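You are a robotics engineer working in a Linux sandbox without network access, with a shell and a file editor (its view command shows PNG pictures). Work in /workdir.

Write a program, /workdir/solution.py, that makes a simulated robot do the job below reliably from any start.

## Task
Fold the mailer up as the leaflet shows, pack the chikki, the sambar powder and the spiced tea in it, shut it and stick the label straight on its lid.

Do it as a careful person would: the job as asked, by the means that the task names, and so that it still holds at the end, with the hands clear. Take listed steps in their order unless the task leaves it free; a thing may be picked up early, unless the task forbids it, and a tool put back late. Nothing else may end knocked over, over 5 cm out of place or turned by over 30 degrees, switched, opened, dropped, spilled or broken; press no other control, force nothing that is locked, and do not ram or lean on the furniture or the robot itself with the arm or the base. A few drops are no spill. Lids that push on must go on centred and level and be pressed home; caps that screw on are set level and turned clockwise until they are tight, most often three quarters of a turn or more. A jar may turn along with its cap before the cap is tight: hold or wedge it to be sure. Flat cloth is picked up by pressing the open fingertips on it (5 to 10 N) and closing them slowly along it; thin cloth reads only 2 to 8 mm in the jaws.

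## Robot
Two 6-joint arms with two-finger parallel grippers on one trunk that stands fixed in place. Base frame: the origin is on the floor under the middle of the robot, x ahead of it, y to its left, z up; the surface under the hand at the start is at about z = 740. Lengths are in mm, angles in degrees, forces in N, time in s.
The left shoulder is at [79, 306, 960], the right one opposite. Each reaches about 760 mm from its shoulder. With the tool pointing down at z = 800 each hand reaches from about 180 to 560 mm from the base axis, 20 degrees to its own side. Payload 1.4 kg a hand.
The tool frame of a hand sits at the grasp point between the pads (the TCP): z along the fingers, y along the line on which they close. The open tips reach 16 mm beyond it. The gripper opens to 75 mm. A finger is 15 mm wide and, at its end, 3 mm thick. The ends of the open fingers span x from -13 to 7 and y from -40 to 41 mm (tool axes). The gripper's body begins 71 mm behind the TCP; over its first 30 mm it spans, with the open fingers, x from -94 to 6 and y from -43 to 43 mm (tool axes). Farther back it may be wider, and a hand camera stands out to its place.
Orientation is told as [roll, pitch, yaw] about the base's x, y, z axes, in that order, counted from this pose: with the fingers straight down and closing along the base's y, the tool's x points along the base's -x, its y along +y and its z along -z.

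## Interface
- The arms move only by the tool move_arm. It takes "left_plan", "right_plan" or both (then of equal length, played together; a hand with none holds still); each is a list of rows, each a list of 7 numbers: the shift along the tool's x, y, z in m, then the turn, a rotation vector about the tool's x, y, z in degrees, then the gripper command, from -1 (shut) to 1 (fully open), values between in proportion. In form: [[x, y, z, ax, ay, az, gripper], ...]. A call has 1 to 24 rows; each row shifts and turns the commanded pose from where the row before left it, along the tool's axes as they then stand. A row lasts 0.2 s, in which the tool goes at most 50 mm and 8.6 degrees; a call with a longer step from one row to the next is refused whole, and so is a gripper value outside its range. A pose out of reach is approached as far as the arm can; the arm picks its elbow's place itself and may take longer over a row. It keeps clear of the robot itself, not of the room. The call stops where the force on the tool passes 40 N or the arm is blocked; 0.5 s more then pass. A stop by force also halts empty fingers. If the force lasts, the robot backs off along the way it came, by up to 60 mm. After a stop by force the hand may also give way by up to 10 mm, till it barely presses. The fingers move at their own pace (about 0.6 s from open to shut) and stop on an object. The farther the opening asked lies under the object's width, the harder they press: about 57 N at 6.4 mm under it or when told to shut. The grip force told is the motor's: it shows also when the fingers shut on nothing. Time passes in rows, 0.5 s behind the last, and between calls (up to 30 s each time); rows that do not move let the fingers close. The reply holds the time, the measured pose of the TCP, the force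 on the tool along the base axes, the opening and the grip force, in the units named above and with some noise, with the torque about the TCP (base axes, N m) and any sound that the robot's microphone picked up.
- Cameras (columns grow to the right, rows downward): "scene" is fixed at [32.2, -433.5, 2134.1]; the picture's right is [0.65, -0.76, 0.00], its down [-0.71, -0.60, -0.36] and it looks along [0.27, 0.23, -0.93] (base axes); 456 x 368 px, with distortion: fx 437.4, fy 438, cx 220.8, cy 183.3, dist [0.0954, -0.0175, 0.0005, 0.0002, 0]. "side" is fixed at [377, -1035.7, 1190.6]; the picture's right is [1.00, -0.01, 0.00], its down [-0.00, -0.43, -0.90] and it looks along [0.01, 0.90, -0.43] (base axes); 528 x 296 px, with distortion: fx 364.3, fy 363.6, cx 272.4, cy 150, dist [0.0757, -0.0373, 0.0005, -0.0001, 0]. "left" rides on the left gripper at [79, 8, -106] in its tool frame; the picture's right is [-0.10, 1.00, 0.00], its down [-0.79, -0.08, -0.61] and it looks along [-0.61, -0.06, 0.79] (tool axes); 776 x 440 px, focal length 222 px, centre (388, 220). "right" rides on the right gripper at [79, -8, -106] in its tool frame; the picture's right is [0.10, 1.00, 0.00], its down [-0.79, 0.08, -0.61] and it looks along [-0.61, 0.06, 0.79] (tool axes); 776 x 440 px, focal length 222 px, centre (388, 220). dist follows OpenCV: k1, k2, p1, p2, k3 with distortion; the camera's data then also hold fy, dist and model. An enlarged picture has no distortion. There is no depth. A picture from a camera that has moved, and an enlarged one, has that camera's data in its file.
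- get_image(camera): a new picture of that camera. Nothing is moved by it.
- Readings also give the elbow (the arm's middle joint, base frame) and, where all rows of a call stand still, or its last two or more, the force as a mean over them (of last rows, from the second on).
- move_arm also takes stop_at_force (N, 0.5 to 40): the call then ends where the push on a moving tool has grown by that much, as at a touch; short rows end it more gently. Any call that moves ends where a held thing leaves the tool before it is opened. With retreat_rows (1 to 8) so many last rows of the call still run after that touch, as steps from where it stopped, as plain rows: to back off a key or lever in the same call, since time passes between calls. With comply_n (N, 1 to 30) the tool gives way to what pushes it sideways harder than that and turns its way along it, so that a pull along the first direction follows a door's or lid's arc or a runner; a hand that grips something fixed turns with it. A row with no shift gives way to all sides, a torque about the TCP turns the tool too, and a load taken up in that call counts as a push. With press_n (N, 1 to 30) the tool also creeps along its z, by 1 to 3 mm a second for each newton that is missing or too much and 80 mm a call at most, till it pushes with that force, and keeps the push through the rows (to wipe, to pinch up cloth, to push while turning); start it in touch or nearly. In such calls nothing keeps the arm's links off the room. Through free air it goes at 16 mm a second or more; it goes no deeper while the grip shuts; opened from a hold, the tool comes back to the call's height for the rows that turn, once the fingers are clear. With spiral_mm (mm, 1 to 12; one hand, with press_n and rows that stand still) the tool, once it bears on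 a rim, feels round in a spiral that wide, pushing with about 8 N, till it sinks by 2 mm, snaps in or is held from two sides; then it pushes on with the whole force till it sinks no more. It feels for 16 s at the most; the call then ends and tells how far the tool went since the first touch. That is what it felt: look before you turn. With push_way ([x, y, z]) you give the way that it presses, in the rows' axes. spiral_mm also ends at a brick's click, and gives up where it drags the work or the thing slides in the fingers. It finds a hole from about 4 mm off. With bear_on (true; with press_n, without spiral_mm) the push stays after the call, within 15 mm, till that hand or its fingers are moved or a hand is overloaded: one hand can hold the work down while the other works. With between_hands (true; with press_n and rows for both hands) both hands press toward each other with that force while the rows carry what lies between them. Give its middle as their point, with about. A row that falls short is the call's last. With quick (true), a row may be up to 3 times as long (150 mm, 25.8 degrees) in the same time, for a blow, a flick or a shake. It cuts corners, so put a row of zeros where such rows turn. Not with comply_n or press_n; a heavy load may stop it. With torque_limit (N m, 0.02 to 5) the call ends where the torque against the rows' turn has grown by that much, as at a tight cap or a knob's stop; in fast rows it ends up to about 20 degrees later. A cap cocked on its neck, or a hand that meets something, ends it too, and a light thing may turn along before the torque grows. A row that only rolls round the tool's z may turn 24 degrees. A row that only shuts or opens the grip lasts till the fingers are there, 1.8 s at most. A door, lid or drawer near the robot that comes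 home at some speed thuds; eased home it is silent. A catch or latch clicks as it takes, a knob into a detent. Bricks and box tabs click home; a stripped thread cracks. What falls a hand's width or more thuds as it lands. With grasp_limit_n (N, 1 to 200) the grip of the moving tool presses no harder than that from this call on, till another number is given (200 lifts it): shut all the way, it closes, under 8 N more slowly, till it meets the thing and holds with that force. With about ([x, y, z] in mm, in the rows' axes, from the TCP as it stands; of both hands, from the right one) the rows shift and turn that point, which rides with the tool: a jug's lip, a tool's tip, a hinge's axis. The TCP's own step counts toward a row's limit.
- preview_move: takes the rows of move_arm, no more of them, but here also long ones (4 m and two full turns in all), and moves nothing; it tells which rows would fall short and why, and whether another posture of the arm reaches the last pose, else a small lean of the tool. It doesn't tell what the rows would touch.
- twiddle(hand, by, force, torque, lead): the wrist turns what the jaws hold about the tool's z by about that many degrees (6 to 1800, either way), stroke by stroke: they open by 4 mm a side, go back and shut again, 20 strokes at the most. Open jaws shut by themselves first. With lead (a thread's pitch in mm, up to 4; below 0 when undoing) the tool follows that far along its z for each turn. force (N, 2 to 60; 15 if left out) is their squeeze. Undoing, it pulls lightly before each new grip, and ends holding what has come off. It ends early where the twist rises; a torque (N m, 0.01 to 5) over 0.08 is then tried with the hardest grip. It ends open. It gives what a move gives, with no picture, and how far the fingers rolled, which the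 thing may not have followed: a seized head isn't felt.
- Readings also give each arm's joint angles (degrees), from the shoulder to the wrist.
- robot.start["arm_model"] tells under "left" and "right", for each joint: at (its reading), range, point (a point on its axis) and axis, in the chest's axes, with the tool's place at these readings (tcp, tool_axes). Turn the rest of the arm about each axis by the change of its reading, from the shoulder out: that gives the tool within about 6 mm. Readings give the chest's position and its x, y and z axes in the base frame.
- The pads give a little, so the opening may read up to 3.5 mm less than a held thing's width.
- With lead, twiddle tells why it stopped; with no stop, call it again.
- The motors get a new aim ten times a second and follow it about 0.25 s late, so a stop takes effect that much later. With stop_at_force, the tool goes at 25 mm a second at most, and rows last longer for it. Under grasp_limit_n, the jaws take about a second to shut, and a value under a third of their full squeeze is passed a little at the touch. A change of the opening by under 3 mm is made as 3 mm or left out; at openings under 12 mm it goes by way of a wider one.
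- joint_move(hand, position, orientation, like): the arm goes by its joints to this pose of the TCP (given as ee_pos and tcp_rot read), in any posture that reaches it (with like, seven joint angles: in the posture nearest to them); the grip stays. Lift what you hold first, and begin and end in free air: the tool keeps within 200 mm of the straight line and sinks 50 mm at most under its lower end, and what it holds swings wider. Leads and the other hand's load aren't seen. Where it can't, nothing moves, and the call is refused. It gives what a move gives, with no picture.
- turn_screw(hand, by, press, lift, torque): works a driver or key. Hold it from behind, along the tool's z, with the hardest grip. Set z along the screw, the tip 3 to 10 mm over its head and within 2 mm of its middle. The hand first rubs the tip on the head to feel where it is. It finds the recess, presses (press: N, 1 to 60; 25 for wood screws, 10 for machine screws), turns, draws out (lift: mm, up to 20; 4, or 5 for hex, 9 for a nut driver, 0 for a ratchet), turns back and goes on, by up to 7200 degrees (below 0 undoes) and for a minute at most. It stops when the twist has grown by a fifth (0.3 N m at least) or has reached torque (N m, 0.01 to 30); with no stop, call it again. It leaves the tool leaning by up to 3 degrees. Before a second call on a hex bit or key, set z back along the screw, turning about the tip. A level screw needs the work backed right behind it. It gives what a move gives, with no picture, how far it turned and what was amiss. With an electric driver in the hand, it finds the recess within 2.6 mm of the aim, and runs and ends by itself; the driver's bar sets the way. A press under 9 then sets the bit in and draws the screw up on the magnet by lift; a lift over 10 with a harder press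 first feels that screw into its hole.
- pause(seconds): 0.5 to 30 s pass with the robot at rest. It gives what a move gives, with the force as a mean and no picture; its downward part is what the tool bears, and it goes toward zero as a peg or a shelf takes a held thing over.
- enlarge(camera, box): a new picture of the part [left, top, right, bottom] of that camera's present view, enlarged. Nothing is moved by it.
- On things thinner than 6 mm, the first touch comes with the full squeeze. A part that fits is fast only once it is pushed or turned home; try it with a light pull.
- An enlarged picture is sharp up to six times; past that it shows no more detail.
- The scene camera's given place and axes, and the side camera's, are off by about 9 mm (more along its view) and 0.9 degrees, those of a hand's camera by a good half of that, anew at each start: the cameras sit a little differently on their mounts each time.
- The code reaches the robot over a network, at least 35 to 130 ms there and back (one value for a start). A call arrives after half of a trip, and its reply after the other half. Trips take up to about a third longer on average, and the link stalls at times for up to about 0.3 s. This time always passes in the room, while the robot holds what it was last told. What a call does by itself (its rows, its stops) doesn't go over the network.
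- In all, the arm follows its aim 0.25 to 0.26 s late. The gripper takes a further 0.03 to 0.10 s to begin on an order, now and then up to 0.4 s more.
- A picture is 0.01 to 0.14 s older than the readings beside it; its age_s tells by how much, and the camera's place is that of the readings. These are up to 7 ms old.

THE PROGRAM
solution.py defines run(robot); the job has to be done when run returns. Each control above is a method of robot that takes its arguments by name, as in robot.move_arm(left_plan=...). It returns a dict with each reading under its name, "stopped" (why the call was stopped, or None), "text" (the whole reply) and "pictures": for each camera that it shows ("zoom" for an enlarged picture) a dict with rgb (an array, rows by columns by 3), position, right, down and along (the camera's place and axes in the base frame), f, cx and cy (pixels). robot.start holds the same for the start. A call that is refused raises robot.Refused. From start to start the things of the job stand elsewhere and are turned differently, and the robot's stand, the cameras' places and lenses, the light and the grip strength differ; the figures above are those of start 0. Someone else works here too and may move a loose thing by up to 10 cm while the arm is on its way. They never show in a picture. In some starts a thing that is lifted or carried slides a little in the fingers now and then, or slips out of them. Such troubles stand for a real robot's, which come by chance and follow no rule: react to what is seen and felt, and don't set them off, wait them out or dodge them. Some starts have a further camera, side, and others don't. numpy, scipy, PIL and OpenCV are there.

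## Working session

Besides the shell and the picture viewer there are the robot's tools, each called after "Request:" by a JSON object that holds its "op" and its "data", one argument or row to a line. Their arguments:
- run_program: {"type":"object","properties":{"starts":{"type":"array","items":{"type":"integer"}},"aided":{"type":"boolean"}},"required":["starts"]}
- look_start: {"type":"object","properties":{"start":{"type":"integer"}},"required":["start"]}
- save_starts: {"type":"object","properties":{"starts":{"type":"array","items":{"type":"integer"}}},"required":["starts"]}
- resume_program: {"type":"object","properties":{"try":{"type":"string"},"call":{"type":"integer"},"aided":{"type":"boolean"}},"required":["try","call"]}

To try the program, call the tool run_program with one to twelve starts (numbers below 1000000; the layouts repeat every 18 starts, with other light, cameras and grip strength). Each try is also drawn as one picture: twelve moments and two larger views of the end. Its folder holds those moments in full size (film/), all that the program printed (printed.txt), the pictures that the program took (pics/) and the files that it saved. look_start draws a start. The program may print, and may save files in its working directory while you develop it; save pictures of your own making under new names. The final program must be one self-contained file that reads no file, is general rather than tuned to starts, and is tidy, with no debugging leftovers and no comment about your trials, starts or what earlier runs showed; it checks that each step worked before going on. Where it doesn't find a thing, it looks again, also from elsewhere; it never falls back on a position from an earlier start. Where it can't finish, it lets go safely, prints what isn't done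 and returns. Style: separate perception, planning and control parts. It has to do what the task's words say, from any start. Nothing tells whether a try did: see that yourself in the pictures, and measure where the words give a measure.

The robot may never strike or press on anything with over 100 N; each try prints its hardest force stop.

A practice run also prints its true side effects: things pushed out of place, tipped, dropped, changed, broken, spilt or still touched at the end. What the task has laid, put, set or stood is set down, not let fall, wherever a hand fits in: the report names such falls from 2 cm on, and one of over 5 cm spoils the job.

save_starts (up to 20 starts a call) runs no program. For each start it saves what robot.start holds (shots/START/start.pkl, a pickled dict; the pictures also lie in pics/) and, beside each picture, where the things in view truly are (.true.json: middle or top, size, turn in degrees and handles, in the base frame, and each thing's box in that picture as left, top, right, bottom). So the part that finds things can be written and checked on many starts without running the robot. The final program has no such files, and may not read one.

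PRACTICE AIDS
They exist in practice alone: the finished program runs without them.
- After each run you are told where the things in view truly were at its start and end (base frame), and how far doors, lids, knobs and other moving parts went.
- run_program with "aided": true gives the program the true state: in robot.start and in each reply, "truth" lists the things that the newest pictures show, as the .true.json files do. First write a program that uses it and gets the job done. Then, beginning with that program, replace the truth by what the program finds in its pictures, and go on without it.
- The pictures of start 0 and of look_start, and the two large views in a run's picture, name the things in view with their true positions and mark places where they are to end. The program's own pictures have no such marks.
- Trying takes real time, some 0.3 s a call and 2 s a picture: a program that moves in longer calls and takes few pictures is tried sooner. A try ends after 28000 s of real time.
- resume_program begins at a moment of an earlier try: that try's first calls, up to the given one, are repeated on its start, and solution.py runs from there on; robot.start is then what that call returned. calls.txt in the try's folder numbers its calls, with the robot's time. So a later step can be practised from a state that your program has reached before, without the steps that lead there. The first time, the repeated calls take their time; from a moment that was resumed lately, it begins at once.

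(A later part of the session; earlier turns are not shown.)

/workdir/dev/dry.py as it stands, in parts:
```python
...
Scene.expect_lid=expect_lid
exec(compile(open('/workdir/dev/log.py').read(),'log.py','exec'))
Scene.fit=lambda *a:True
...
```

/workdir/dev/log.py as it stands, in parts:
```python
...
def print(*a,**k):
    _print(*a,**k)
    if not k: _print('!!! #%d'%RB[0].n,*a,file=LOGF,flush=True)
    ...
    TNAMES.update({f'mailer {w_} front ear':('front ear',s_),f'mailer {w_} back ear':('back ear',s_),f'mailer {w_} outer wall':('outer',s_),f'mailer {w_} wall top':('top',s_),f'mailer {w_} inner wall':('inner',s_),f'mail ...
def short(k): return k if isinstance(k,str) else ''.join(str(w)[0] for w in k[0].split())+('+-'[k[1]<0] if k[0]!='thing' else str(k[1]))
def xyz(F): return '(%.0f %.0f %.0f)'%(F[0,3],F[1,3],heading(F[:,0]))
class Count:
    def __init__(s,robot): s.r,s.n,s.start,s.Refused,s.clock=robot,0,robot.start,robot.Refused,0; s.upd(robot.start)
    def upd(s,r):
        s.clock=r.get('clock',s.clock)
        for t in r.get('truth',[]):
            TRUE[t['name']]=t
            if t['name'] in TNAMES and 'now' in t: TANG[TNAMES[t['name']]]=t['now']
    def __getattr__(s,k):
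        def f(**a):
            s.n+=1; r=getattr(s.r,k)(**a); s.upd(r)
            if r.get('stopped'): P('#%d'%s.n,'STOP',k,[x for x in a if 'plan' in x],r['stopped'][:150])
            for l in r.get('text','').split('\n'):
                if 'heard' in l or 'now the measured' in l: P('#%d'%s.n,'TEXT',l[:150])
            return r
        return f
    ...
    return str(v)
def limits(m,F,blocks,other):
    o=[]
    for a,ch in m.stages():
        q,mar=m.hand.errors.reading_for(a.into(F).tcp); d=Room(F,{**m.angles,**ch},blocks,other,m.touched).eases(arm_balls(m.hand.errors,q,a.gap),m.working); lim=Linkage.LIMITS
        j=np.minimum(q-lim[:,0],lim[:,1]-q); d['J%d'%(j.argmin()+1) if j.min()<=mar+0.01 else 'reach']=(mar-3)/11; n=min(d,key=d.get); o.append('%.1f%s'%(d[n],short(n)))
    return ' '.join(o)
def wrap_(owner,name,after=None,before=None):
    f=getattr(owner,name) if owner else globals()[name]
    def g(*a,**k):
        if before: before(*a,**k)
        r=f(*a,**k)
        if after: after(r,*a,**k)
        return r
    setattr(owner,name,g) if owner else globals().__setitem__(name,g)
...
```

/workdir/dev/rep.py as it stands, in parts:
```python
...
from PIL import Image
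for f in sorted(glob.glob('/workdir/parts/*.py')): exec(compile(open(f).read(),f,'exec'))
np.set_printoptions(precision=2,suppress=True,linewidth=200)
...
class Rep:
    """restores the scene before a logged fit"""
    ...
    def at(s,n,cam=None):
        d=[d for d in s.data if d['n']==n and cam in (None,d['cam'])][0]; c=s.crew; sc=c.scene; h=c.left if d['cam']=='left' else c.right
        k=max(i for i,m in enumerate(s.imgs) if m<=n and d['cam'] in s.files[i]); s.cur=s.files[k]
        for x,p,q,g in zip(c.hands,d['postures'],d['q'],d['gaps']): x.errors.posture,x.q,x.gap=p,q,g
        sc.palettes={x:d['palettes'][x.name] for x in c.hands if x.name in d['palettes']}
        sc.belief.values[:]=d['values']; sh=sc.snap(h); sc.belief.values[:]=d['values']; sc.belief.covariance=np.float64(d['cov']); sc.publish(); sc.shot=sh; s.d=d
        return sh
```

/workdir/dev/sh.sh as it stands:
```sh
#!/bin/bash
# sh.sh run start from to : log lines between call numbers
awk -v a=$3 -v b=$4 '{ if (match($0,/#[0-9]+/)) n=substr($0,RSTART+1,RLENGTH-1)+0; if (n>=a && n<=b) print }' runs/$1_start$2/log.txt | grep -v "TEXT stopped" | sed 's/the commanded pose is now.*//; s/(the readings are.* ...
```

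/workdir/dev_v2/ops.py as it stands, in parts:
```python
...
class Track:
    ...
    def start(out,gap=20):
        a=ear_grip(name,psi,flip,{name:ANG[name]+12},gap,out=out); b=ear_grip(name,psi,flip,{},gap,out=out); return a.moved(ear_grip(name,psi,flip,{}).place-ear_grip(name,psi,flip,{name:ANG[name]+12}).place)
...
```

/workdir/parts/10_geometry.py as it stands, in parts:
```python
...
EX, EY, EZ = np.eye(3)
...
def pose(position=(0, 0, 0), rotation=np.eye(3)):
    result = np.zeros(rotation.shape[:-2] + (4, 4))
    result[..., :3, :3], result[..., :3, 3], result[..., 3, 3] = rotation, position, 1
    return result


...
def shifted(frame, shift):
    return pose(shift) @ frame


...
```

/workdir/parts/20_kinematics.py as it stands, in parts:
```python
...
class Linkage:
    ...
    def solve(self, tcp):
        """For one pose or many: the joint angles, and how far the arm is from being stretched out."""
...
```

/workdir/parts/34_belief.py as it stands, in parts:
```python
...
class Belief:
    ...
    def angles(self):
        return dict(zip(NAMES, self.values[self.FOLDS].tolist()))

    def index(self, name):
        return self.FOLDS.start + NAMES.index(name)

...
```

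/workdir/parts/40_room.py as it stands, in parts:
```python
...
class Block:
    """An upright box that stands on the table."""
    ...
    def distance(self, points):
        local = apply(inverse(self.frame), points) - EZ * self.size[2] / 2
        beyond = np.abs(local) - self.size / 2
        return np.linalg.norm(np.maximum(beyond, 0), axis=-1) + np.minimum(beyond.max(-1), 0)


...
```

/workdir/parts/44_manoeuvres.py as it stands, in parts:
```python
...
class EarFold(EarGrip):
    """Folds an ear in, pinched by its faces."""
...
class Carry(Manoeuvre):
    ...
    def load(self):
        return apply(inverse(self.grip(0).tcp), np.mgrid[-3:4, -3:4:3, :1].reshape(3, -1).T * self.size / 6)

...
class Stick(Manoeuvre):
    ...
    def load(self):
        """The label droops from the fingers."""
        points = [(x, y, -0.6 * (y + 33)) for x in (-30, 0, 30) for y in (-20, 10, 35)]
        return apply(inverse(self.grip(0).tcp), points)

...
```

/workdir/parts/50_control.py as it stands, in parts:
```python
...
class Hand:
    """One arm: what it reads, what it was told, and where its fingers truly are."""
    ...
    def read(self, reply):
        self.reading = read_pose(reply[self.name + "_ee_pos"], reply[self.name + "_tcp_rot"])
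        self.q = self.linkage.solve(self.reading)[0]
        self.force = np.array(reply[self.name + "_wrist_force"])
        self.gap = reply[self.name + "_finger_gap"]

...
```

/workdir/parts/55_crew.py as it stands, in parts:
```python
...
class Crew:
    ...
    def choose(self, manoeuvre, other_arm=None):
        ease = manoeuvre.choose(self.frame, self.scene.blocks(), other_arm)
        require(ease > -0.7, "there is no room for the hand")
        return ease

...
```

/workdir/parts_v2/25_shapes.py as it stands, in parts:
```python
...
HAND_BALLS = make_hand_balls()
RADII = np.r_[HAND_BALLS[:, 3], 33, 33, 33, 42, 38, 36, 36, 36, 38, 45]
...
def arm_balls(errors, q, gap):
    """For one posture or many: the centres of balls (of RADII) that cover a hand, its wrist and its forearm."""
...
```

Request:
{"op": "run_program", "data": {
  "starts": [9,6]
}}

```text
start 9: the program ran to its end; ended at 35 s after 260 calls; force stops 0; side effects: none; picture: runs/085_start9/film.png
truly, at the start (base frame, mm): mailer middle [360.0, 124.0, 741.0], turned -100.0 degrees; chikki middle [529.0, -251.0, 749.0], turned -88.0 degrees; mailer inside top [364.0, 123.0, 743.0], turned -100.0 degrees; sambar powder middle [586.0, 450.0, 751.0], turned 4.0 degrees; spiced tea middle [407.0, -238.0, 751.0], turned 9.0 degrees; label middle [595.0, -59.0, 815.0], turned -125.0 degrees; mailer left outer wall middle [381.0, 252.0, 741.0], turned to 0.0 degrees (shut 90.0, open 0.0); mailer left wall top middle [387.0, 286.0, 741.0], turned to -0.0 degrees (shut 90.0, open 0.0); mailer left front ear middle [292.0, 258.0, 741.0], turned to 0.0 degrees (shut 90.0, open 0.0); mailer left inner wall middle [393.0, 320.0, 741.0], turned to 0.0 degrees (shut 90.0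, open 0.0); mailer left back ear middle [468.0, 228.0, 741.0], turned to 0.0 degrees (shut 90.0, open 0.0); mailer front wall middle [271.0, 138.0, 741.0], turned to 0.0 degrees (shut 90.0, open 0.0); mailer back wall middle [449.0, 109.0, 741.0], turned to -0.0 degrees (shut 90.0, open 0.0); mailer left lid wing middle [556.0, 203.0, 741.0], turned to 0.0 degrees (shut 90.0, open 0.0); mailer lid middle [537.0, 94.0, 741.0], turned to -0.0 degrees (shut 90.0, open 0.0); mailer right outer wall middle [338.0, -5.0, 742.0], turned to 0.0 degrees (shut 90.0, open 0.0)
truly, at the end (base frame, mm): mailer middle [360.0, 124.0, 741.0], turned -100.0 degrees; chikki middle [529.0, -251.0, 749.0], turned -88.0 degrees; mailer inside top [364.0, 123.0, 743.0], turned -100.0 degrees; sambar powder middle [586.0, 450.0, 751.0], turned 4.0 degrees; spiced tea middle [407.0, -238.0, 751.0], turned 9.0 degrees; label middle [595.0, -59.0, 815.0], turned -125.0 degrees; mailer left outer wall middle [381.0, 252.0, 741.0], turned to 0.0 degrees (shut 90.0, open 0.0); mailer left wall top middle [387.0, 286.0, 741.0], turned to -0.0 degrees (shut 90.0, open 0.0); mailer left front ear middle [292.0, 258.0, 741.0], turned to 0.0 degrees (shut 90.0, open 0.0); mailer left inner wall middle [393.0, 320.0, 741.0], turned to 0.0 degrees (shut 90.0, open 0.0); mailer left back ear middle [468.0, 228.0, 741.0], turned to 0.0 degrees (shut 90.0, open 0.0); mailer front wall middle [271.0, 138.0, 741.0], turned to 0.0 degrees (shut 90.0, open 0.0); mailer back wall middle [449.0, 109.0, 741.0], turned to -0.0 degrees (shut 90.0, open 0.0); mailer left lid wing middle [556.0, 203.0, 741.0], turned to 0.0 degrees (shut 90.0, open 0.0); mailer lid middle [537.0, 94.0, 741.0], turned to -0.0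 degrees (shut 90.0, open 0.0); mailer right outer wall middle [338.0, -5.0, 742.0], turned to 0.0 degrees (shut 90.0, open 0.0)
truly, parts that move: mailer left outer wall turns from 90 (shut) to 0 (open) degrees: 0 at the start, 0 to 0 on the way, 0 at the end; mailer left wall top turns from 90 (shut) to 0 (open) degrees: -0 at the start, -0 to -0 on the way, -0 at the end; mailer left front ear turns from 90 (shut) to 0 (open) degrees: 0 at the start, 0 to 0 on the way, 0 at the end; mailer left inner wall turns from 90 (shut) to 0 (open) degrees: 0 at the start, 0 to 0 on the way, 0 at the end; mailer left back ear turns from 90 (shut) to 0 (open) degrees: 0 at the start, 0 to 0 on the way, 0 at the end; mailer front wall turns from 90 (shut) to 0 (open) degrees: 0 at the start, 0 to 0 on the way, 0 at the end; mailer back wall turns from 90 (shut) to 0 (open) degrees: -0 at the start, -0 to -0 on the way, -0 at the end; mailer left lid wing turns from 90 (shut) to 0 (open) degrees: 0 at the start, 0 to 0 on the way, 0 at the end

start 6: the program ran to its end; ended at 17 s after 260 calls; force stops 0; side effects: none; picture: runs/085_start6/film.png
truly, at the start (base frame, mm): mailer middle [399.0, 138.0, 741.0], turned -125.0 degrees; chikki middle [264.0, -294.0, 749.0], turned 94.0 degrees; mailer inside top [403.0, 136.0, 743.0], turned -125.0 degrees; sambar powder middle [282.0, 369.0, 751.0], turned -91.0 degrees; spiced tea middle [569.0, -153.0, 751.0], turned -112.0 degrees; label middle [417.0, -302.0, 815.0], turned -82.0 degrees; mailer right inner wall middle [285.0, -25.0, 741.0], turned to 0.0 degrees (shut 90.0, open 0.0); mailer right front ear middle [257.0, 90.0, 741.0], turned to -0.0 degrees (shut 90.0, open 0.0); mailer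 right wall top middle [304.0, 3.0, 741.0], turned to 0.0 degrees (shut 90.0, open 0.0); mailer right outer wall middle [324.0, 32.0, 741.0], turned to -0.0 degrees (shut 90.0, open 0.0); mailer right back ear middle [402.0, -12.0, 741.0], turned to 0.0 degrees (shut 90.0, open 0.0); mailer front wall middle [325.0, 190.0, 741.0], turned to 0.0 degrees (shut 90.0, open 0.0); mailer right lid wing middle [483.0, -56.0, 741.0], turned to 0.0 degrees (shut 90.0, open 0.0); label feeder middle [455.0, -297.0, 777.0], turned -82.0 degrees; mailer back wall middle [473.0, 86.0, 741.0], turned to -0.0 degrees (shut 90.0, open 0.0); mailer left front ear middle [396.0, 288.0, 741.0], turned to -0.0 degrees (shut 90.0, open 0.0)
truly, at the end (base frame, mm): mailer middle [399.0, 138.0, 741.0], turned -125.0 degrees; chikki middle [264.0, -294.0, 749.0], turned 94.0 degrees; mailer inside top [403.0, 136.0, 743.0], turned -125.0 degrees; sambar powder middle [282.0, 369.0, 751.0], turned -91.0 degrees; spiced tea middle [569.0, -153.0, 751.0], turned -112.0 degrees; label middle [417.0, -302.0, 815.0], turned -82.0 degrees; mailer right inner wall middle [285.0, -25.0, 741.0], turned to 0.0 degrees (shut 90.0, open 0.0); mailer right front ear middle [257.0, 90.0, 741.0], turned to -0.0 degrees (shut 90.0, open 0.0); mailer right wall top middle [304.0, 3.0, 741.0], turned to 0.0 degrees (shut 90.0, open 0.0); mailer right outer wall middle [324.0, 32.0, 741.0], turned to -0.0 degrees (shut 90.0, open 0.0); mailer right back ear middle [402.0, -12.0, 741.0], turned to 0.0 degrees (shut 90.0, open 0.0); mailer front wall middle [325.0, 190.0, 741.0], turned to 0.0 degrees (shut 90.0, open 0.0); mailer right lid wing middle [483.0, -56.0, 741.0], turned to 0.0 degrees (shut 90.0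, open 0.0); label feeder middle [455.0, -297.0, 777.0], turned -82.0 degrees; mailer back wall middle [473.0, 86.0, 741.0], turned to -0.0 degrees (shut 90.0, open 0.0); mailer left front ear middle [396.0, 288.0, 741.0], turned to -0.0 degrees (shut 90.0, open 0.0)
truly, parts that move: mailer right inner wall turns from 90 (shut) to 0 (open) degrees: 0 at the start, 0 to 0 on the way, 0 at the end; mailer right front ear turns from 90 (shut) to 0 (open) degrees: -0 at the start, -0 to -0 on the way, -0 at the end; mailer right wall top turns from 90 (shut) to 0 (open) degrees: 0 at the start, 0 to 0 on the way, 0 at the end; mailer right outer wall turns from 90 (shut) to 0 (open) degrees: -0 at the start, -0 to -0 on the way, -0 at the end; mailer right back ear turns from 90 (shut) to 0 (open) degrees: 0 at the start, 0 to 0 on the way, 0 at the end; mailer front wall turns from 90 (shut) to 0 (open) degrees: 0 at the start, 0 to 0 on the way, 0 at the end; mailer right lid wing turns from 90 (shut) to 0 (open) degrees: 0 at the start, 0 to 0 on the way, 0 at the end; mailer back wall turns from 90 (shut) to 0 (open) degrees: -0 at the start, -0 to -0 on the way, -0 at the end
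```

```bash
cd /workdir && cat > /tmp/a.py <<'EOF'
import pickle,re,collections,glob
exec(''.join(open(f).read() for f in sorted(glob.glob('parts/*.py'))))
for S in (9,6):
    out=pickle.load(open(f'runs/085_start{S}/body.pkl','rb'))
    c=collections.Counter(re.sub(r'[-\d.]+','#',t)[:260] for *_,t in out)
    for k,v in c.most_common(6): print(v,k)
    print()
print([t for *_,t in out if 'body' in t][:2])
EOF
python3 /tmp/a.py; ls shots | head -30
```

```text
150 every row is in reach
29 left hand would fall short: row # (row #: the arm would meet the robot's body; short by # mm and # degrees; no clear posture reaches the last pose from here)
23 right hand would fall short: row # (row #: the arm would meet the robot's body; short by # mm and # degrees; no clear posture reaches the last pose from here)
19 right hand would fall short: row # (row #: the arm would meet the robot's body; short by # mm and # degrees; no clear posture reaches the last pose from here; it does with the tool turned by [#, #, #] degrees about the base axes)
10 left hand would fall short: row # (row #: the arm would meet the robot's body; short by # mm and # degrees; no clear posture reaches the last pose from here; it does with the tool turned by [#, #, #] degrees about the base axes)
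7 left hand would fall short: row #, # (row #: the arm would meet the robot's body; short by # mm and # degrees; no clear posture reaches the last pose from here)

123 every row is in reach
21 left hand would fall short: row # (row #: the arm would meet the robot's body; short by # mm and # degrees; no clear posture reaches the last pose from here; it does with the tool turned by [#, #, #] degrees about the base axes)
16 right hand would fall short: row # (row #: the arm would meet the robot's body; short by # mm and # degrees; no clear posture reaches the last pose from here; it does with the tool turned by [#, #, #] degrees about the base axes)
12 left hand would fall short: row # (row #: the arm would meet the robot's body; short by # mm and # degrees; no clear posture reaches the last pose from here)
12 right hand would fall short: row #, # (row #: the arm would meet the other arm; short by # mm and # degrees; no clear posture reaches the last pose from here; it does with the tool turned by [#, #, #] degrees about the base axes)
10 left hand would fall short: row #, #, # (row #: the arm would meet the other arm; short by # mm and # degrees; no clear posture reaches the last pose from here)

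["left hand would fall short: row 3 (row 3: the arm would meet the robot's body; short by 69.0 mm and 0.0 degrees; no clear posture reaches the last pose from here; it does with the tool turned by [4.0, 12.0, -8.0] degrees about the base axes)", "left hand would fall short: row 3 (row 3: the arm would meet the robot's body; short by 4.0 mm and 0.0 degrees; no clear posture reaches the last pose from here)"]
0
1
10
11
12
13
14
15
16
17
2
3
4
5
6
7
8
9
```

```bash
cd /workdir && cat > /tmp/a.py <<'EOF'
import pickle,re,collections,glob
exec(''.join(open(f).read() for f in sorted(glob.glob('parts/*.py'))))
np.set_printoptions(precision=0,suppress=True,linewidth=200)
from scipy.optimize import least_squares
B=[];F=[]
for S in (9,6):
    st=pickle.load(open(f'shots/{S}/start.pkl','rb')); H={n:Hand(n,st) for n in('left','right')}
    for n,T,q,t in pickle.load(open(f'runs/085_start{S}/body.pkl','rb')):
        m=re.search(r"short: row 3 \(row 3: the arm would meet the robot's body; short by ([\d.]+) mm",t)
        if m and float(m[1])<66:
            q=H[n].linkage.solve(shifted(T,EX*float(m[1])))[0]; B.append(arm_balls(H[n].errors,q,75))
        elif 'every row' in t: F.append(arm_balls(H[n].errors,q,75))
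B=np.array(B);F=np.array(F); print(len(B),len(F))
def gaps(p,X):
    d=Block(pose((0,0,0)),(2*p[0],2*p[1],p[2])).distance(X)-RADII; d[...,-4:]=1000; return d
d=gaps((145,400,870),B); i=d.argmin(1); o=np.argsort(np.abs(B[np.arange(len(B)),i,1]))
for k in o[::4]: print(B[k,i[k]],RADII[i[k]].round(),i[k]-len(HAND_BALLS),d[k].min().round(),end=' | ')
print()
r=least_squares(lambda p:gaps(p,B).min(1)-p[3],[145,400,870,10],loss='soft_l1',f_scale=5); print(r.x,np.percentile(r.fun,[0,5,25,50,75,95,100]),np.percentile(gaps(r.x,F).min(1)-r.x[3],[0,2,5,10]))
EOF
python3 /tmp/a.py
```

```text
125 273
[182.  10. 828.] 11.0 -34 26.0 | [187.  12. 858.] 13.0 -13 29.0 | [183.  22. 820.] 11.0 -27 27.0 | [161.  36. 771.] 2.0 -98 14.0 | [182. -46. 861.] 22.0 -1 15.0 | [168.  49. 844.] 2.0 -93 22.0 | [182. -55. 820.] 11.0 -34 26.0 | [192. -60. 838.] 13.0 -13 34.0 | [181.  79. 798.] 11.0 -34 24.0 | [178.  94. 840.] 11.0 -34 22.0 | [168.  98. 794.] 2.0 -99 22.0 | [ 165. -110.  875.] 6.0 -59 14.0 | [ 193. -122.  809.] 13.0 -10 35.0 | [ 189. -140.  833.] 11.0 -27 32.0 | [167. 149. 837.] 2.0 -99 20.0 | [184. 171. 838.] 13.0 -13 26.0 | [177. 183. 877.] 22.0 -1 11.0 | [  91. -193.  881.] 22.0 -1 -11.0 | [181. 211. 804.] 11.0 -26 25.0 | [ 165. -217.  877.] 8.0 -50 14.0 | [205. 239. 871.] 11.0 -34 48.0 | [ 137. -266.  942.] 22.0 -1 50.0 | [178. 276. 860.] 11.0 -34 22.0 | [176. 282. 864.] 22.0 -1 9.0 | [174. 299. 860.] 22.0 -1 7.0 | [167. 306. 848.] 2.0 -99 20.0 | [ 166. -317.  860.] 2.0 -98 19.0 | [177. 320. 879.] 9.0 -43 24.0 | [ 168. -331.  835.] 2.0 -93 21.0 | [170. 367. 762.] 2.0 -99 23.0 | [ 204. -398.  886.] 33.0 -8 28.0 | [ 179. -427.  831.] 11.0 -26 32.0 | 
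[152. 411. 843.  17.] [-38. -11.  -3.  -1.   4.  10.  43.] [-15.  -7.  -4.   2.]
```

```bash
cd /workdir && W=165 dev/sh.sh 083 1 253 262; echo; W=165 dev/sh.sh 083 4 238 246; echo; grep -h "choose EarFold" runs/083_start{1,2,4,12}/log.txt | cut -c1-150 | head -14
```

```text
 #253 go R [140. -40. 11.] e [1. -6.9 -4.6] trim [-0.8 5.6 3.7] F [0.3 -1.1 2.3] g0.0 
 #254 go R [140. -40. 3.] e [2. 2.3 -1.8] trim [-0.8 5.6 3.7] F [-0.8 1. 16.4] g0.0 
 #256 look L True q0.77/228 d [-1.1 -0.3 -0.7] E(388 1 -83) T(398 -4 -84 t0) flap=-2/-20
 #257 go L [-160.8 77.1 54.2] e [0.2 -3.5 -0.9] trim [-0.1 2.8 0.7] F [-0.7 3.5 -2.4] g20.0 
 #258 go L [-132.1 73.3 34.5] e [-1.7 0.8 0.5] trim [0.7 2.4 0.4] F [-1.6 -3.7 1.7] g20.0 
 #259 go L [-132.1 73.3 34.5] e [-0.9 -0.4 2.7] trim [0.7 2.4 0.4] F [-1.1 -1. 2.6] g2.0 be-=1
 #259 grip 2.0
 #260 go L [-63.1 44.3 39.8] e [2.5 -0.3 10.] trim [0.7 2.4 0.4] F [-7.4 -7.5 2.] g2.2 o+=2 be-=139 lid=-30
#261 STOP move_arm ['left_plan'] stopped in row 2 (left hand): the force on the tool passed its limit at 40 N 
!!! #261 folding an ear: stopped in row 2 (left hand): the force on the tool passed its limit at 40 N 

 #238 go L [-140. -40. 3.] e [-2.7 3.5 -3.2] trim [-1.4 2. -0.1] F [0.2 -0.9 16.3] g0.0 
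 #240 look R True q0.81/215 d [0.3 -0.2 -0.6] E(370 -12 -91) T(378 -7 -89 t0) 
 #241 go R [162.9 68.9 53.1] e [-0.2 -2.5 -1.6] trim [0.1 2. 1.2] F [2.3 3.2 -0.9] g18.7 
 #242 go R [132.9 69.3 35.] e [-1.1 1. 0.8] trim [0.7 1.5 0.8] F [1. -0.1 0.7] g18.7 
 #243 go R [132.9 69.3 35.] e [-1.4 -4.3 2.] trim [0.7 1.5 0.8] F [0.5 -0.6 2.5] g2.2 be+=9
 #243 grip 2.2
 #244 go R [63.1 46.5 40.5] e [3.1 -10.2 15.1] trim [0.7 1.5 0.8] F [7.7 -9.6 3.8] g2.9 o-=2 back=74 t-=2 be+=136
#245 STOP move_arm ['right_plan'] stopped in row 3 (left hand): the force on the tool passed its limit at 40 N 
!!! #245 folding an ear: stopped in row 3 (left hand): the force on the tool passed its limit at 40 N 

   choose EarFold R 1.04 (10,1) 
   choose EarFold R -0.23 (60,1) 0.5t3 0.1w+ 1.0table 1.2i+ 1.1fe+ 0.9fe+ 0.9front -0.2front
   choose EarFold L 0.52 (15,-1) 0.7J6 0.5J6 2.2front 0.7w- 0.7w- 0.6w- 1.1lid 1.2front
   choose EarFold L -0.23 (55,-1) 1.2w- -0.3w- 1.0w- 1.7i- 1.3fe- 1.2fe- 0.6front -0.2J6
   choose EarFold L 0.46 (30,-1) 2.4front 0.9w- 1.3w- 1.3lid 1.2lid 1.0lid 0.8lid 0.5J4
   choose EarFold R 1.16 (15,1) 
   choose EarFold R 1.16 (15,1) 
   choose EarFold R -0.06 (40,1) 0.2w+ -0.5w+ 0.3w+ 1.2w+ 1.7w+ 1.8lid 1.2lid -0.1J4
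   choose EarFold R -0.03 (55,1) 0.3t0 -0.2t0 1.8w+ 2.6fe+ 1.9fe+ 1.5fe+ 0.6front -0.0J4
   choose EarFold L 0.71 (20,-1) 
   choose EarFold L -0.11 (55,-1) 1.5w- -0.1w- 1.1w- 2.0w- 2.0fe- 1.6fe- 0.7front 0.1J6
   choose EarFold R 1.04 (10,1) 
   choose EarFold R 1.03 (10,1) 
   choose EarFold R 0.02 (60,1) 1.0t0 0.3w+ 1.2i+ 2.0i+ 1.4fe+ 1.2fe+ 0.5front 0.0front
```

```bash
cd /workdir && cat dev/rep.py; cat > /tmp/a.py <<'EOF'
import pickle
D=pickle.load(open('runs/083_start13/data.pkl','rb')); last=None
for d in D:
    t=d['truth'].get('label')
    if t and (last is None or t['centre']!=last): print(d['n'],t['centre'],t['yaw'],t.get('tilt')); last=t['centre']
EOF
python3 /tmp/a.py | head; grep -n "==\|things\|place" runs/083_start13/log.txt | cut -c1-100 | head -24
```

```text
import sys,glob,json,pickle,os
from PIL import Image
for f in sorted(glob.glob('/workdir/parts/*.py')): exec(compile(open(f).read(),f,'exec'))
np.set_printoptions(precision=2,suppress=True,linewidth=200)
def pic(f):
    d=json.load(open(f.replace('.png','.json'))); d['rgb']=np.array(Image.open(f).convert('RGB')); return d
class Rep:
    """restores the scene before a logged fit"""
    def __init__(s,run):
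        s.D='/workdir/runs/%s/'%run; S=int(run.split('start')[1]); s.data=pickle.load(open(s.D+'data.pkl','rb'))
        s.start=dict(pickle.load(open('/workdir/shots/%d/start.pkl'%(S%18),'rb')))
        if os.path.exists(s.D+'start.pkl'): s.start=pickle.load(open(s.D+'start.pkl','rb'))
        calls=[l for l in open(s.D+'calls.txt') if l[:1].isdigit() or l.strip()[:1].isdigit()]
        s.imgs=[int(l.split()[0].strip('.:')) for l in calls if 'get_image' in l]
        s.files=[f for f in sorted(glob.glob(s.D+'pics/*.png'),key=lambda f:int(os.path.basename(f).split('_')[0])) if '/000_' not in f]
        s.crew=Crew(s)
    def get_image(s,camera): return {'pictures':{camera:pic(s.cur)}}
    def at(s,n,cam=None):
        d=[d for d in s.data if d['n']==n and cam in (None,d['cam'])][0]; c=s.crew; sc=c.scene; h=c.left if d['cam']=='left' else c.right
        k=max(i for i,m in enumerate(s.imgs) if m<=n and d['cam'] in s.files[i]); s.cur=s.files[k]
        for x,p,q,g in zip(c.hands,d['postures'],d['q'],d['gaps']): x.errors.posture,x.q,x.gap=p,q,g
        sc.palettes={x:d['palettes'][x.name] for x in c.hands if x.name in d['palettes']}
        sc.belief.values[:]=d['values']; sh=sc.snap(h); sc.belief.values[:]=d['values']; sc.belief.covariance=np.float64(d['cov']); sc.publish(); sc.shot=sh; s.d=d
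        return sh
4 [672.0, -214.0, 815.0] -94.0 0
149 [612.0, -171.0, 885.0] -55.0 40
151 [541.0, -167.0, 941.0] -48.0 19
154 [612.0, -171.0, 877.0] -57.0 44
158 [547.0, -140.0, 938.0] -45.0 33
160 [466.0, -135.0, 945.0] -42.0 19
163 [580.0, -143.0, 908.0] -49.0 45
167 [531.0, -106.0, 934.0] -40.0 43
169 [481.0, -103.0, 942.0] -38.0 34
171 [438.0, -122.0, 838.0] -61.0 85
1:== #0 t0 cpu1 survey
9:== #8 t8 cpu4 calibrate L
15:== #15 t25 cpu6 calibrate R
25:   things sambar(544 368 -12) sambar T(532 389 751 y172 t0) chikki(460 -400 101) chikki T(467 -38
26:   place (415 -10 -99) LiftBaR 0.35 LeverR 0.39 EarFolL -0.03 EarFolR 0.58 EarFolR -0.14
28:== #22 t40 cpu20 pick_up sambar powder 
38:== #28 t64 cpu22 set_down 
46:== #34 t74 cpu22 pick_up spiced tea 
56:== #40 t84 cpu24 set_down 
64:== #46 t94 cpu25 shove 
72:== #57 t112 cpu27 start_panel R i+
83:== #66 t132 cpu28 start_panel L i-
100:== #80 t160 cpu31 start_panel L i-
113:== #91 t186 cpu33 start_panel R front
124:== #100 t205 cpu35 fold_front
146:== #121 t239 cpu36 start_panel L back
164:== #137 t274 cpu40 fold_back
212:== #184 t344 cpu47 fold_ear R fe+
229:== #200 t386 cpu51 fold_ear R be+
243:== #212 t410 cpu54 fold_ear R be+
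250:== #216 t414 cpu57 fold_ear R be+
```

```bash
cd /workdir && W=200 dev/sh.sh 083 13 137 149 | head -16; cat > /tmp/a.py <<'EOF'
exec(open('dev/rep.py').read())
src=open('dev/log.py').read(); exec(src[src.index('def short'):src.index('class Count')]); exec(src[src.index('def limits'):src.index('def wrap_')])
for run,n,hn in (('083_start1',256,'left'),('083_start4',240,'right')):
    r=Rep(run); r.at(n); c=r.crew; h=getattr(c,hn); print(run,xyz(c.frame),{short(k):round(v) for k,v in c.angles.items() if abs(v)>3})
    for back,lid in ((70,-25),(82,-29)):
      for top in (146,135,125,115):
        A={**c.angles,'back':back,'lid':lid}
        m=EarFold(h,A,('back ear',-h.sign)); m.TOP=top; e=m.choose(c.frame,[]); print(back,top,'%.2f'%e,m.variant,limits(m,c.frame,[],None))
EOF
python3 /tmp/a.py
```

```text
 #137 look R True q0.76/312 d [-2.9 4.7 -0.9] E(412 -8 -96) T(405 7 -94 t15) back=11/14 t-=8/0
 recovered E(412 -8 -96) T(405 7 -94 t15) base=12/0 front=79/79 back=11/14 fe+=-8/-1 i+=10/14 t-=8/0 i-=12/19
== #137 t274 cpu40 fold_back
 choose LiftBack R 0.22 (-10,10,32) 0.2t0 1.4i+ 0.2i+ 1.8i+ 0.4i+ 2.3w+ 1.5i+ 0.6J4
 choose Straddle L 0.03 15 0.9other arm 0.0front
 #139 look L True q0.86/176 d [-2.1 0.2 -0.9] E(411 -8 -95) T(405 7 -94 t15) t-=8/0 i-=12/19
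 #140 go L [4.3 -45. 43.] e [-2.8 -1.2 -1.7] trim [0. 0. 0.] F [-4.4 -4.7 1.3] g75.1 
 #141 go L [15. -52. 3.] e [-5.7 -2.8 -0.6] trim [0. 0. 0.] F [-3.2 -3.9 4.7] g74.8 
 #142 go L [15. -59. 3.] e [-3.7 2.1 -0.9] trim [0. 0. 0.] F [1.2 1.1 17.1] g2.2 front=89
 #144 look R True q0.83/119 d [1.9 -7.7 -1.8] E(415 -9 -95) T(409 7 -93 t0) front=79/89 t-=8/0 i-=12/19
 #145 go R [145.1 159. 27.8] e [4.6 2.1 2.1] trim [-3.7 -1.7 -1.7] F [0.9 -2.9 2.3] g31.9 
 #146 go R [101.7 166.5 29.5] e [2. 0.4 -4.2] trim [-5.3 -2. 1.6] F [3.3 -4.1 2.7] g31.9 
 #147 go R [101.7 165.1 35.8] e [-0.3 -2.3 -2.6] trim [-5.3 -2. 1.6] F [2.1 0.4 -0.6] g2.4 back=10 w+=36
 #147 grip 2.4
 #148 go R [101.7 137. 82.] e [-1.2 0.5 4.7] trim [-5.3 -2. 1.6] F [2. 7.3 -1.] g2.2 front=95 back=30
 #149 look L True q0.60/88 d [-3.2 -4.7 -2.2] E(418 -11 -95) T(408 7 -93 t6) front=82/95 back=43/30 t-=8/0
083_start1 (388 1 -83) {'front': 83, 'back': 79, 'lid': -29, 'fe+': 86, 'be+': 79, 't+': 4, 'i+': 11, 'fe-': 88, 'be-': -12, 'w-': 11, 'i-': 13}
70 146 -0.16 (35, -1) -0.3w- -0.3w- -0.2w- 0.5w- 1.2w- 1.5w- 1.2lid -0.1J4
70 135 -0.01 (55, -1) 1.1w- -0.0w- 0.8w- 1.6w- 2.3fe- 1.6fe- 1.4front 0.2front
70 125 0.15 (60, -1) 0.9table 0.2table 0.9w- 1.6i- 2.3fe- 1.8fe- 1.5front 0.2front
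70 115 0.15 (60, -1) 0.9table 0.2table 0.9w- 1.6i- 2.4w- 1.9fe- 1.4fe- 1.0front
82 146 -0.11 (50, -1) 0.7w- -0.4w- 0.8w- 1.7w- 1.3fe- 1.1fe- 0.7front -0.1J6
82 135 -0.26 (55, -1) 1.2w- -0.3w- 1.0w- 1.3i- 1.4fe- 1.0fe- 1.3front -0.6front
82 125 0.08 (60, -1) 1.1table 0.1w- 0.8table 0.7i- 1.5fe- 0.6fe- 0.9fe- 0.6front
82 115 0.08 (60, -1) 1.1table 0.1w- 0.8table 0.7i- 1.5table 0.7fe- 0.6fe- 1.3front
083_start4 (370 -12 -91) {'front': 84, 'back': 76, 'lid': -25, 'flap': -18, 'fe+': 96, 'be+': -4, 't+': 6, 'i+': 7, 'be-': -4, 'w-': 10, 't-': 4, 'i-': 10}
70 146 0.09 (60, 1) 1.4table 0.3w+ 1.6i+ 2.4i+ 2.0fe+ 1.3front 0.4front 0.1J4
70 135 -0.03 (5, 1) -0.5lid -0.2lid -0.5w+ -0.5w+ -0.5w+ -0.4w+ -0.5w+ -0.5w+
70 125 0.26 (60, 1) 1.4table 0.3w+ 1.7i+ 1.8i+ 2.3fe+ 1.6front 1.4front 0.3front
70 115 0.31 (60, 1) 1.4table 0.3w+ 1.7table 1.7i+ 2.5fe+ 1.9fe+ 1.3front 1.0front
82 146 -0.08 (55, 1) 1.8w+ 0.1w+ 1.4i+ 2.0i+ 1.2fe+ 0.9fe+ 0.7front -0.1front
82 135 -0.24 (50, 1) 1.4w+ -0.2w+ 1.5w+ 2.2i+ 1.6fe+ 1.2fe+ 1.3front -0.4front
82 125 0.42 (60, 1) 1.3table 0.4w+ 1.0table 1.0i+ 1.4fe+ 0.7fe+ 0.8fe+ 0.6front
82 115 0.42 (60, 1) 1.3table 0.4w+ 0.9table 0.8i+ 1.5table 0.8fe+ 0.7fe+ 1.2fe+
```

```bash
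cd /workdir; for s in 4 12; do n=$(grep "fold_back" runs/083_start$s/log.txt | head -1 | sed 's/.*#\([0-9]*\).*/\1/'); W=150 dev/sh.sh 083 $s $((n+7)) $((n+48)) | sed 's/E([^)]*) T([^ ]* [^ ]* [^ ]* /(/; s/[tif][e]*[+-]=[-0-9/]*//g; s/d \[[^]]*\]//' | awk '/==.*fold_ear/{exit}{print}' | tail -n +3 | head -38; echo; done
```

```text
 #133 go L [-101.7 167.2 26.8] e [-4.2 -4.5 -6.] trim [2.1 0.6 2.2] F [-1.6 5.7 -2.7] g32.1 
 #134 go L [-101.7 165.9 33.1] e [0.8 -3.9 -0.2] trim [2.1 0.6 2.2] F [-0.6 -3.2 -0.7] g2.2 back=10 w-=35 lid=-2
 #134 grip 2.2
 #135 go L [-101.7 137. 82.] e [1.2 -0.2 5.4] trim [2.1 0.6 2.2] F [-1.3 7.9 -0.7] g2.2 front=97 back=27
 #136 look R True q0.56/107  (t8) front=79/97 back=35/27
 find False sambar powder sambar T(544 401 751 y-81 t0)
 #137 go L [-101.7 92.6 108.2] e [-1.3 4.1 12.8] trim [2.1 -4.7 7.5] F [-1.4 7.9 -0.2] g2.2 front=100 o-=2 back=50 w-=37
 #138 look R True q0.40/95  (t11) front=77/100
 find False sambar powder sambar T(544 401 751 y-81 t0)
 #140 go L [-101.7 139. 80.] e [-1.7 1.8 4.9] trim [0.6 -5.7 3.3] F [-0.3 -0.6 0.3] g2.2 front=95 back=32
 #141 look R True q0.63/109  (t5) front=85/95
 find False sambar powder sambar T(544 401 751 y-81 t0)
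 #142 go L [-101.7 148.2 68.3] e [-3. 0.1 -4.8] trim [0. 0. 0.] F [-0.6 -6.3 -0.3] g14.1 front=92 back=28 w-=26 lid=0
 #143 go L [-101.7 148.2 68.3] e [-1.9 -1. -4.3] trim [0. 0. 0.] F [-0.6 -1.9 -0.6] g2.2 w-=36
 #143 grip 2.2
 #144 go L [-101.7 82.1 110.8] e [-2.9 8.1 0.8] trim [0. 0. 0.] F [0.5 10.4 -0.2] g2.2 front=96 back=62 lid=-6
 #145 look R True q0.60/97  (t7) front=86/96
 find False sambar powder sambar T(544 401 751 y-81 t0)
 #146 go L [-101.7 39.6 110.5] e [-5.8 -4.4 1.] trim [0. -10.9 1.5] F [-1. 6.5 2.7] g2.2 back=101 w-=38 lid=-25
 #147 look R True q0.64/64  (t6) front=87/96
 #149 go L [-101.7 110.6 100.9] e [-4.4 -2.9 -5.] trim [0. -4.2 0.1] F [-1.5 -4.2 1.2] g2.2 front=90 back=66 lid=-13
 #150 look R True q0.61/96  (t0) 
 #151 go L [-101.7 107.8 102.4] e [-1.3 1.2 -2.3] trim [0. 0. 0.] F [-0.1 3.3 -0.3] g14.3 back=63 w-=24 lid=-10
 #152 go L [-101.7 107.8 102.4] e [-0.4 1.2 -1.8] trim [0. 0. 0.] F [-0.4 1.4 0.5] g2.2 w-=36
 #152 grip 2.2
 #153 go L [-102.6 57.9 111.4] e [-1.6 1.6 -4.9] trim [0. 0. 0.] F [-0.3 8.4 0.6] g2.2 back=96 w-=31 lid=-25
 #154 look R True q0.80/88  (t0) 
 #155 go L [-102.6 27. 103.8] e [-2.2 5.9 -2.2] trim [0. -1.9 -0.3] F [0.1 6.4 5.4] g2.2 back=111 lid=-28
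 #156 look R True q0.79/66  (t0) 
 #157 go L [-102.6 5.9 92.2] e [-3.9 3.7 -2.] trim [0. -9.3 -4.9] F [2. 7.2 7.5] g2.2 o-=0 back=126 w-=32 lid=-35
 #158 look R True q0.79/44  (t0) 
#159 STOP move_arm ['left_plan'] stopped in row 4 (left hand): the arm was blocked; 
!!! #159 folding the back wall: stopped in row 4 (left hand): the arm was blocked; 
 #160 go L [-165.6 -15. 154.3] e [47.9 21.5 -51.1] trim [0. -15.4 -11.7] F [-0.2 1.5 -1.] g24.2 front=88 back=109 w-=29 lid=-9
 #161 go R [-0.9 -55.8 96.8] e [0.9 -2.1 -2.3] trim [0. 0. 0.] F [-0.8 -0. -1.6] g24.2 front=83 back=87 w-=22
 park L
 park R
 #165 look L True q0.73/250  (t0) back=63/62 lid=-3/-1 flap=-11/0 w+=-10/0 w-=17/17

 #184 go L [-101.7 164.5 36.2] e [-3.7 -1.1 -4.] trim [3.8 1. 3.4] F [-0.4 4.8 -2.3] g31.9 w-=2
 #185 go L [-101.7 162.8 42.2] e [1.1 -1.5 0.3] trim [3.8 1. 3.4] F [0.4 3. -1.7] g2.1 w-=35
 #185 grip 2.1
 #186 go L [-101.7 137. 82.] e [2. 1.1 5.4] trim [3.8 1. 3.4] F [-0.7 10. -0.3] g2.1 lid=-2 back=31 front=94
 #187 look R True q0.65/97  (t5) front=82/94 back=42/31 
 find False sambar powder sambar T(554 445 751 y28 t0)
 #188 go L [-101.7 92.6 108.2] e [3.3 6.3 10.3] trim [3.8 -0.9 5.3] F [1.3 9.3 0.1] g2.1 back=52 front=96
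 #189 look R True q0.40/92  (t8) front=82/96 back=65/52 
 find False sambar powder sambar T(554 445 751 y28 t0)
 #191 go L [-101.7 139. 80.] e [0.3 2.1 3.7] trim [1.1 -2.8 2.2] F [-0.1 -3.3 0.8] g2.1 back=32 front=93
 #192 look R True q0.60/101  (t4) 
 find False sambar powder sambar T(554 445 751 y28 t0)
 #193 go L [-101.7 148.9 66.7] e [-3.8 -0.4 -3.1] trim [0. 0. 0.] F [-0.1 -2.3 -0.5] g14.1 w-=24 lid=1 back=30 front=89
 #194 go L [-101.7 148.9 66.7] e [-2.1 -1.2 -2.3] trim [0. 0. 0.] F [-1.1 0.9 0.5] g2.1 w-=36 lid=3
 #194 grip 2.1
 #195 go L [-101.7 82.1 110.8] e [-2.4 6.4 2.1] trim [0. 0. 0.] F [-0.7 7.4 0.9] g2.1 lid=-6 back=64 front=94
 #196 look R True q0.59/98  (t5) 
 find False sambar powder sambar T(554 445 751 y28 t0)
 #197 go L [-101.7 39.6 110.5] e [-5.8 -5.9 0.8] trim [0. -11.1 1.6] F [0.5 9. -0.4] g2.2 lid=-22 back=100
 #198 look R True q0.64/53  (t4) 
 #200 go L [-101.7 110.6 100.9] e [-6.4 -2.1 -4.7] trim [0. -4. 0.3] F [-1.9 -4.1 1.7] g2.1 lid=-8 back=60 front=90
 #201 look R True q0.58/99  (t0) 
 #202 go L [-101.7 117.1 97.2] e [-3. -0.1 -3.] trim [0. 0. 0.] F [-0.8 -1.5 -0.1] g14.2 w-=23 back=56
 #203 go L [-101.7 117.1 97.2] e [-1.6 -1.4 -1.7] trim [0. 0. 0.] F [0.8 -1. 0.3] g2.1 w-=35 lid=-6
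 #203 grip 2.1
 #204 go L [-102.6 57.9 111.4] e [-1.5 2.9 -2.5] trim [0. 0. 0.] F [1.4 7.2 3.] g2.1 w-=31 lid=-21 back=91
 #205 look R True q0.69/71  (t0) 
 #206 go L [-102.6 27. 103.8] e [-2. 3.7 0.8] trim [0. -6.9 -1.2] F [0.1 7. 5.] g2.1 lid=-27 back=110
 #207 look R True q0.76/58  (t0) 
 #208 go L [-102.6 5.9 92.2] e [-4.2 -1.9 -1.7] trim [0. -15.2 -6.4] F [-1.9 9.1 10.9] g2.2 w-=33 lid=-40 back=130
 #209 look R True q0.64/48  (t1) 
 #210 go L [-102.6 -5.7 82.5] e [-5.2 8. 7.3] trim [0. -19.3 -11.] F [-3.6 10.4 10.6] g2.1 
 #211 look R True q0.64/50  (t1) 
 #212 go L [-102.6 -5.7 82.5] e [-5. 8.2 7.8] trim [0. -26.9 -23.2] F [-2.8 9.5 10.4] g2.1 
 #213 look R True q0.64/50  (t1) 
 #214 go L [-102.6 -5.7 82.5] e [-5. 8.2 7.8] trim [0. -30. -30.] F [-2.9 9.1 10.] g2.1 
 #215 look R True q0.62/50  (t1) 
 #216 go L [-102.6 -5.7 82.5] e [-5.1 8.1 7.6] trim [0. -30. -30.] F [-5.3 6.2 13.9] g2.2 
```

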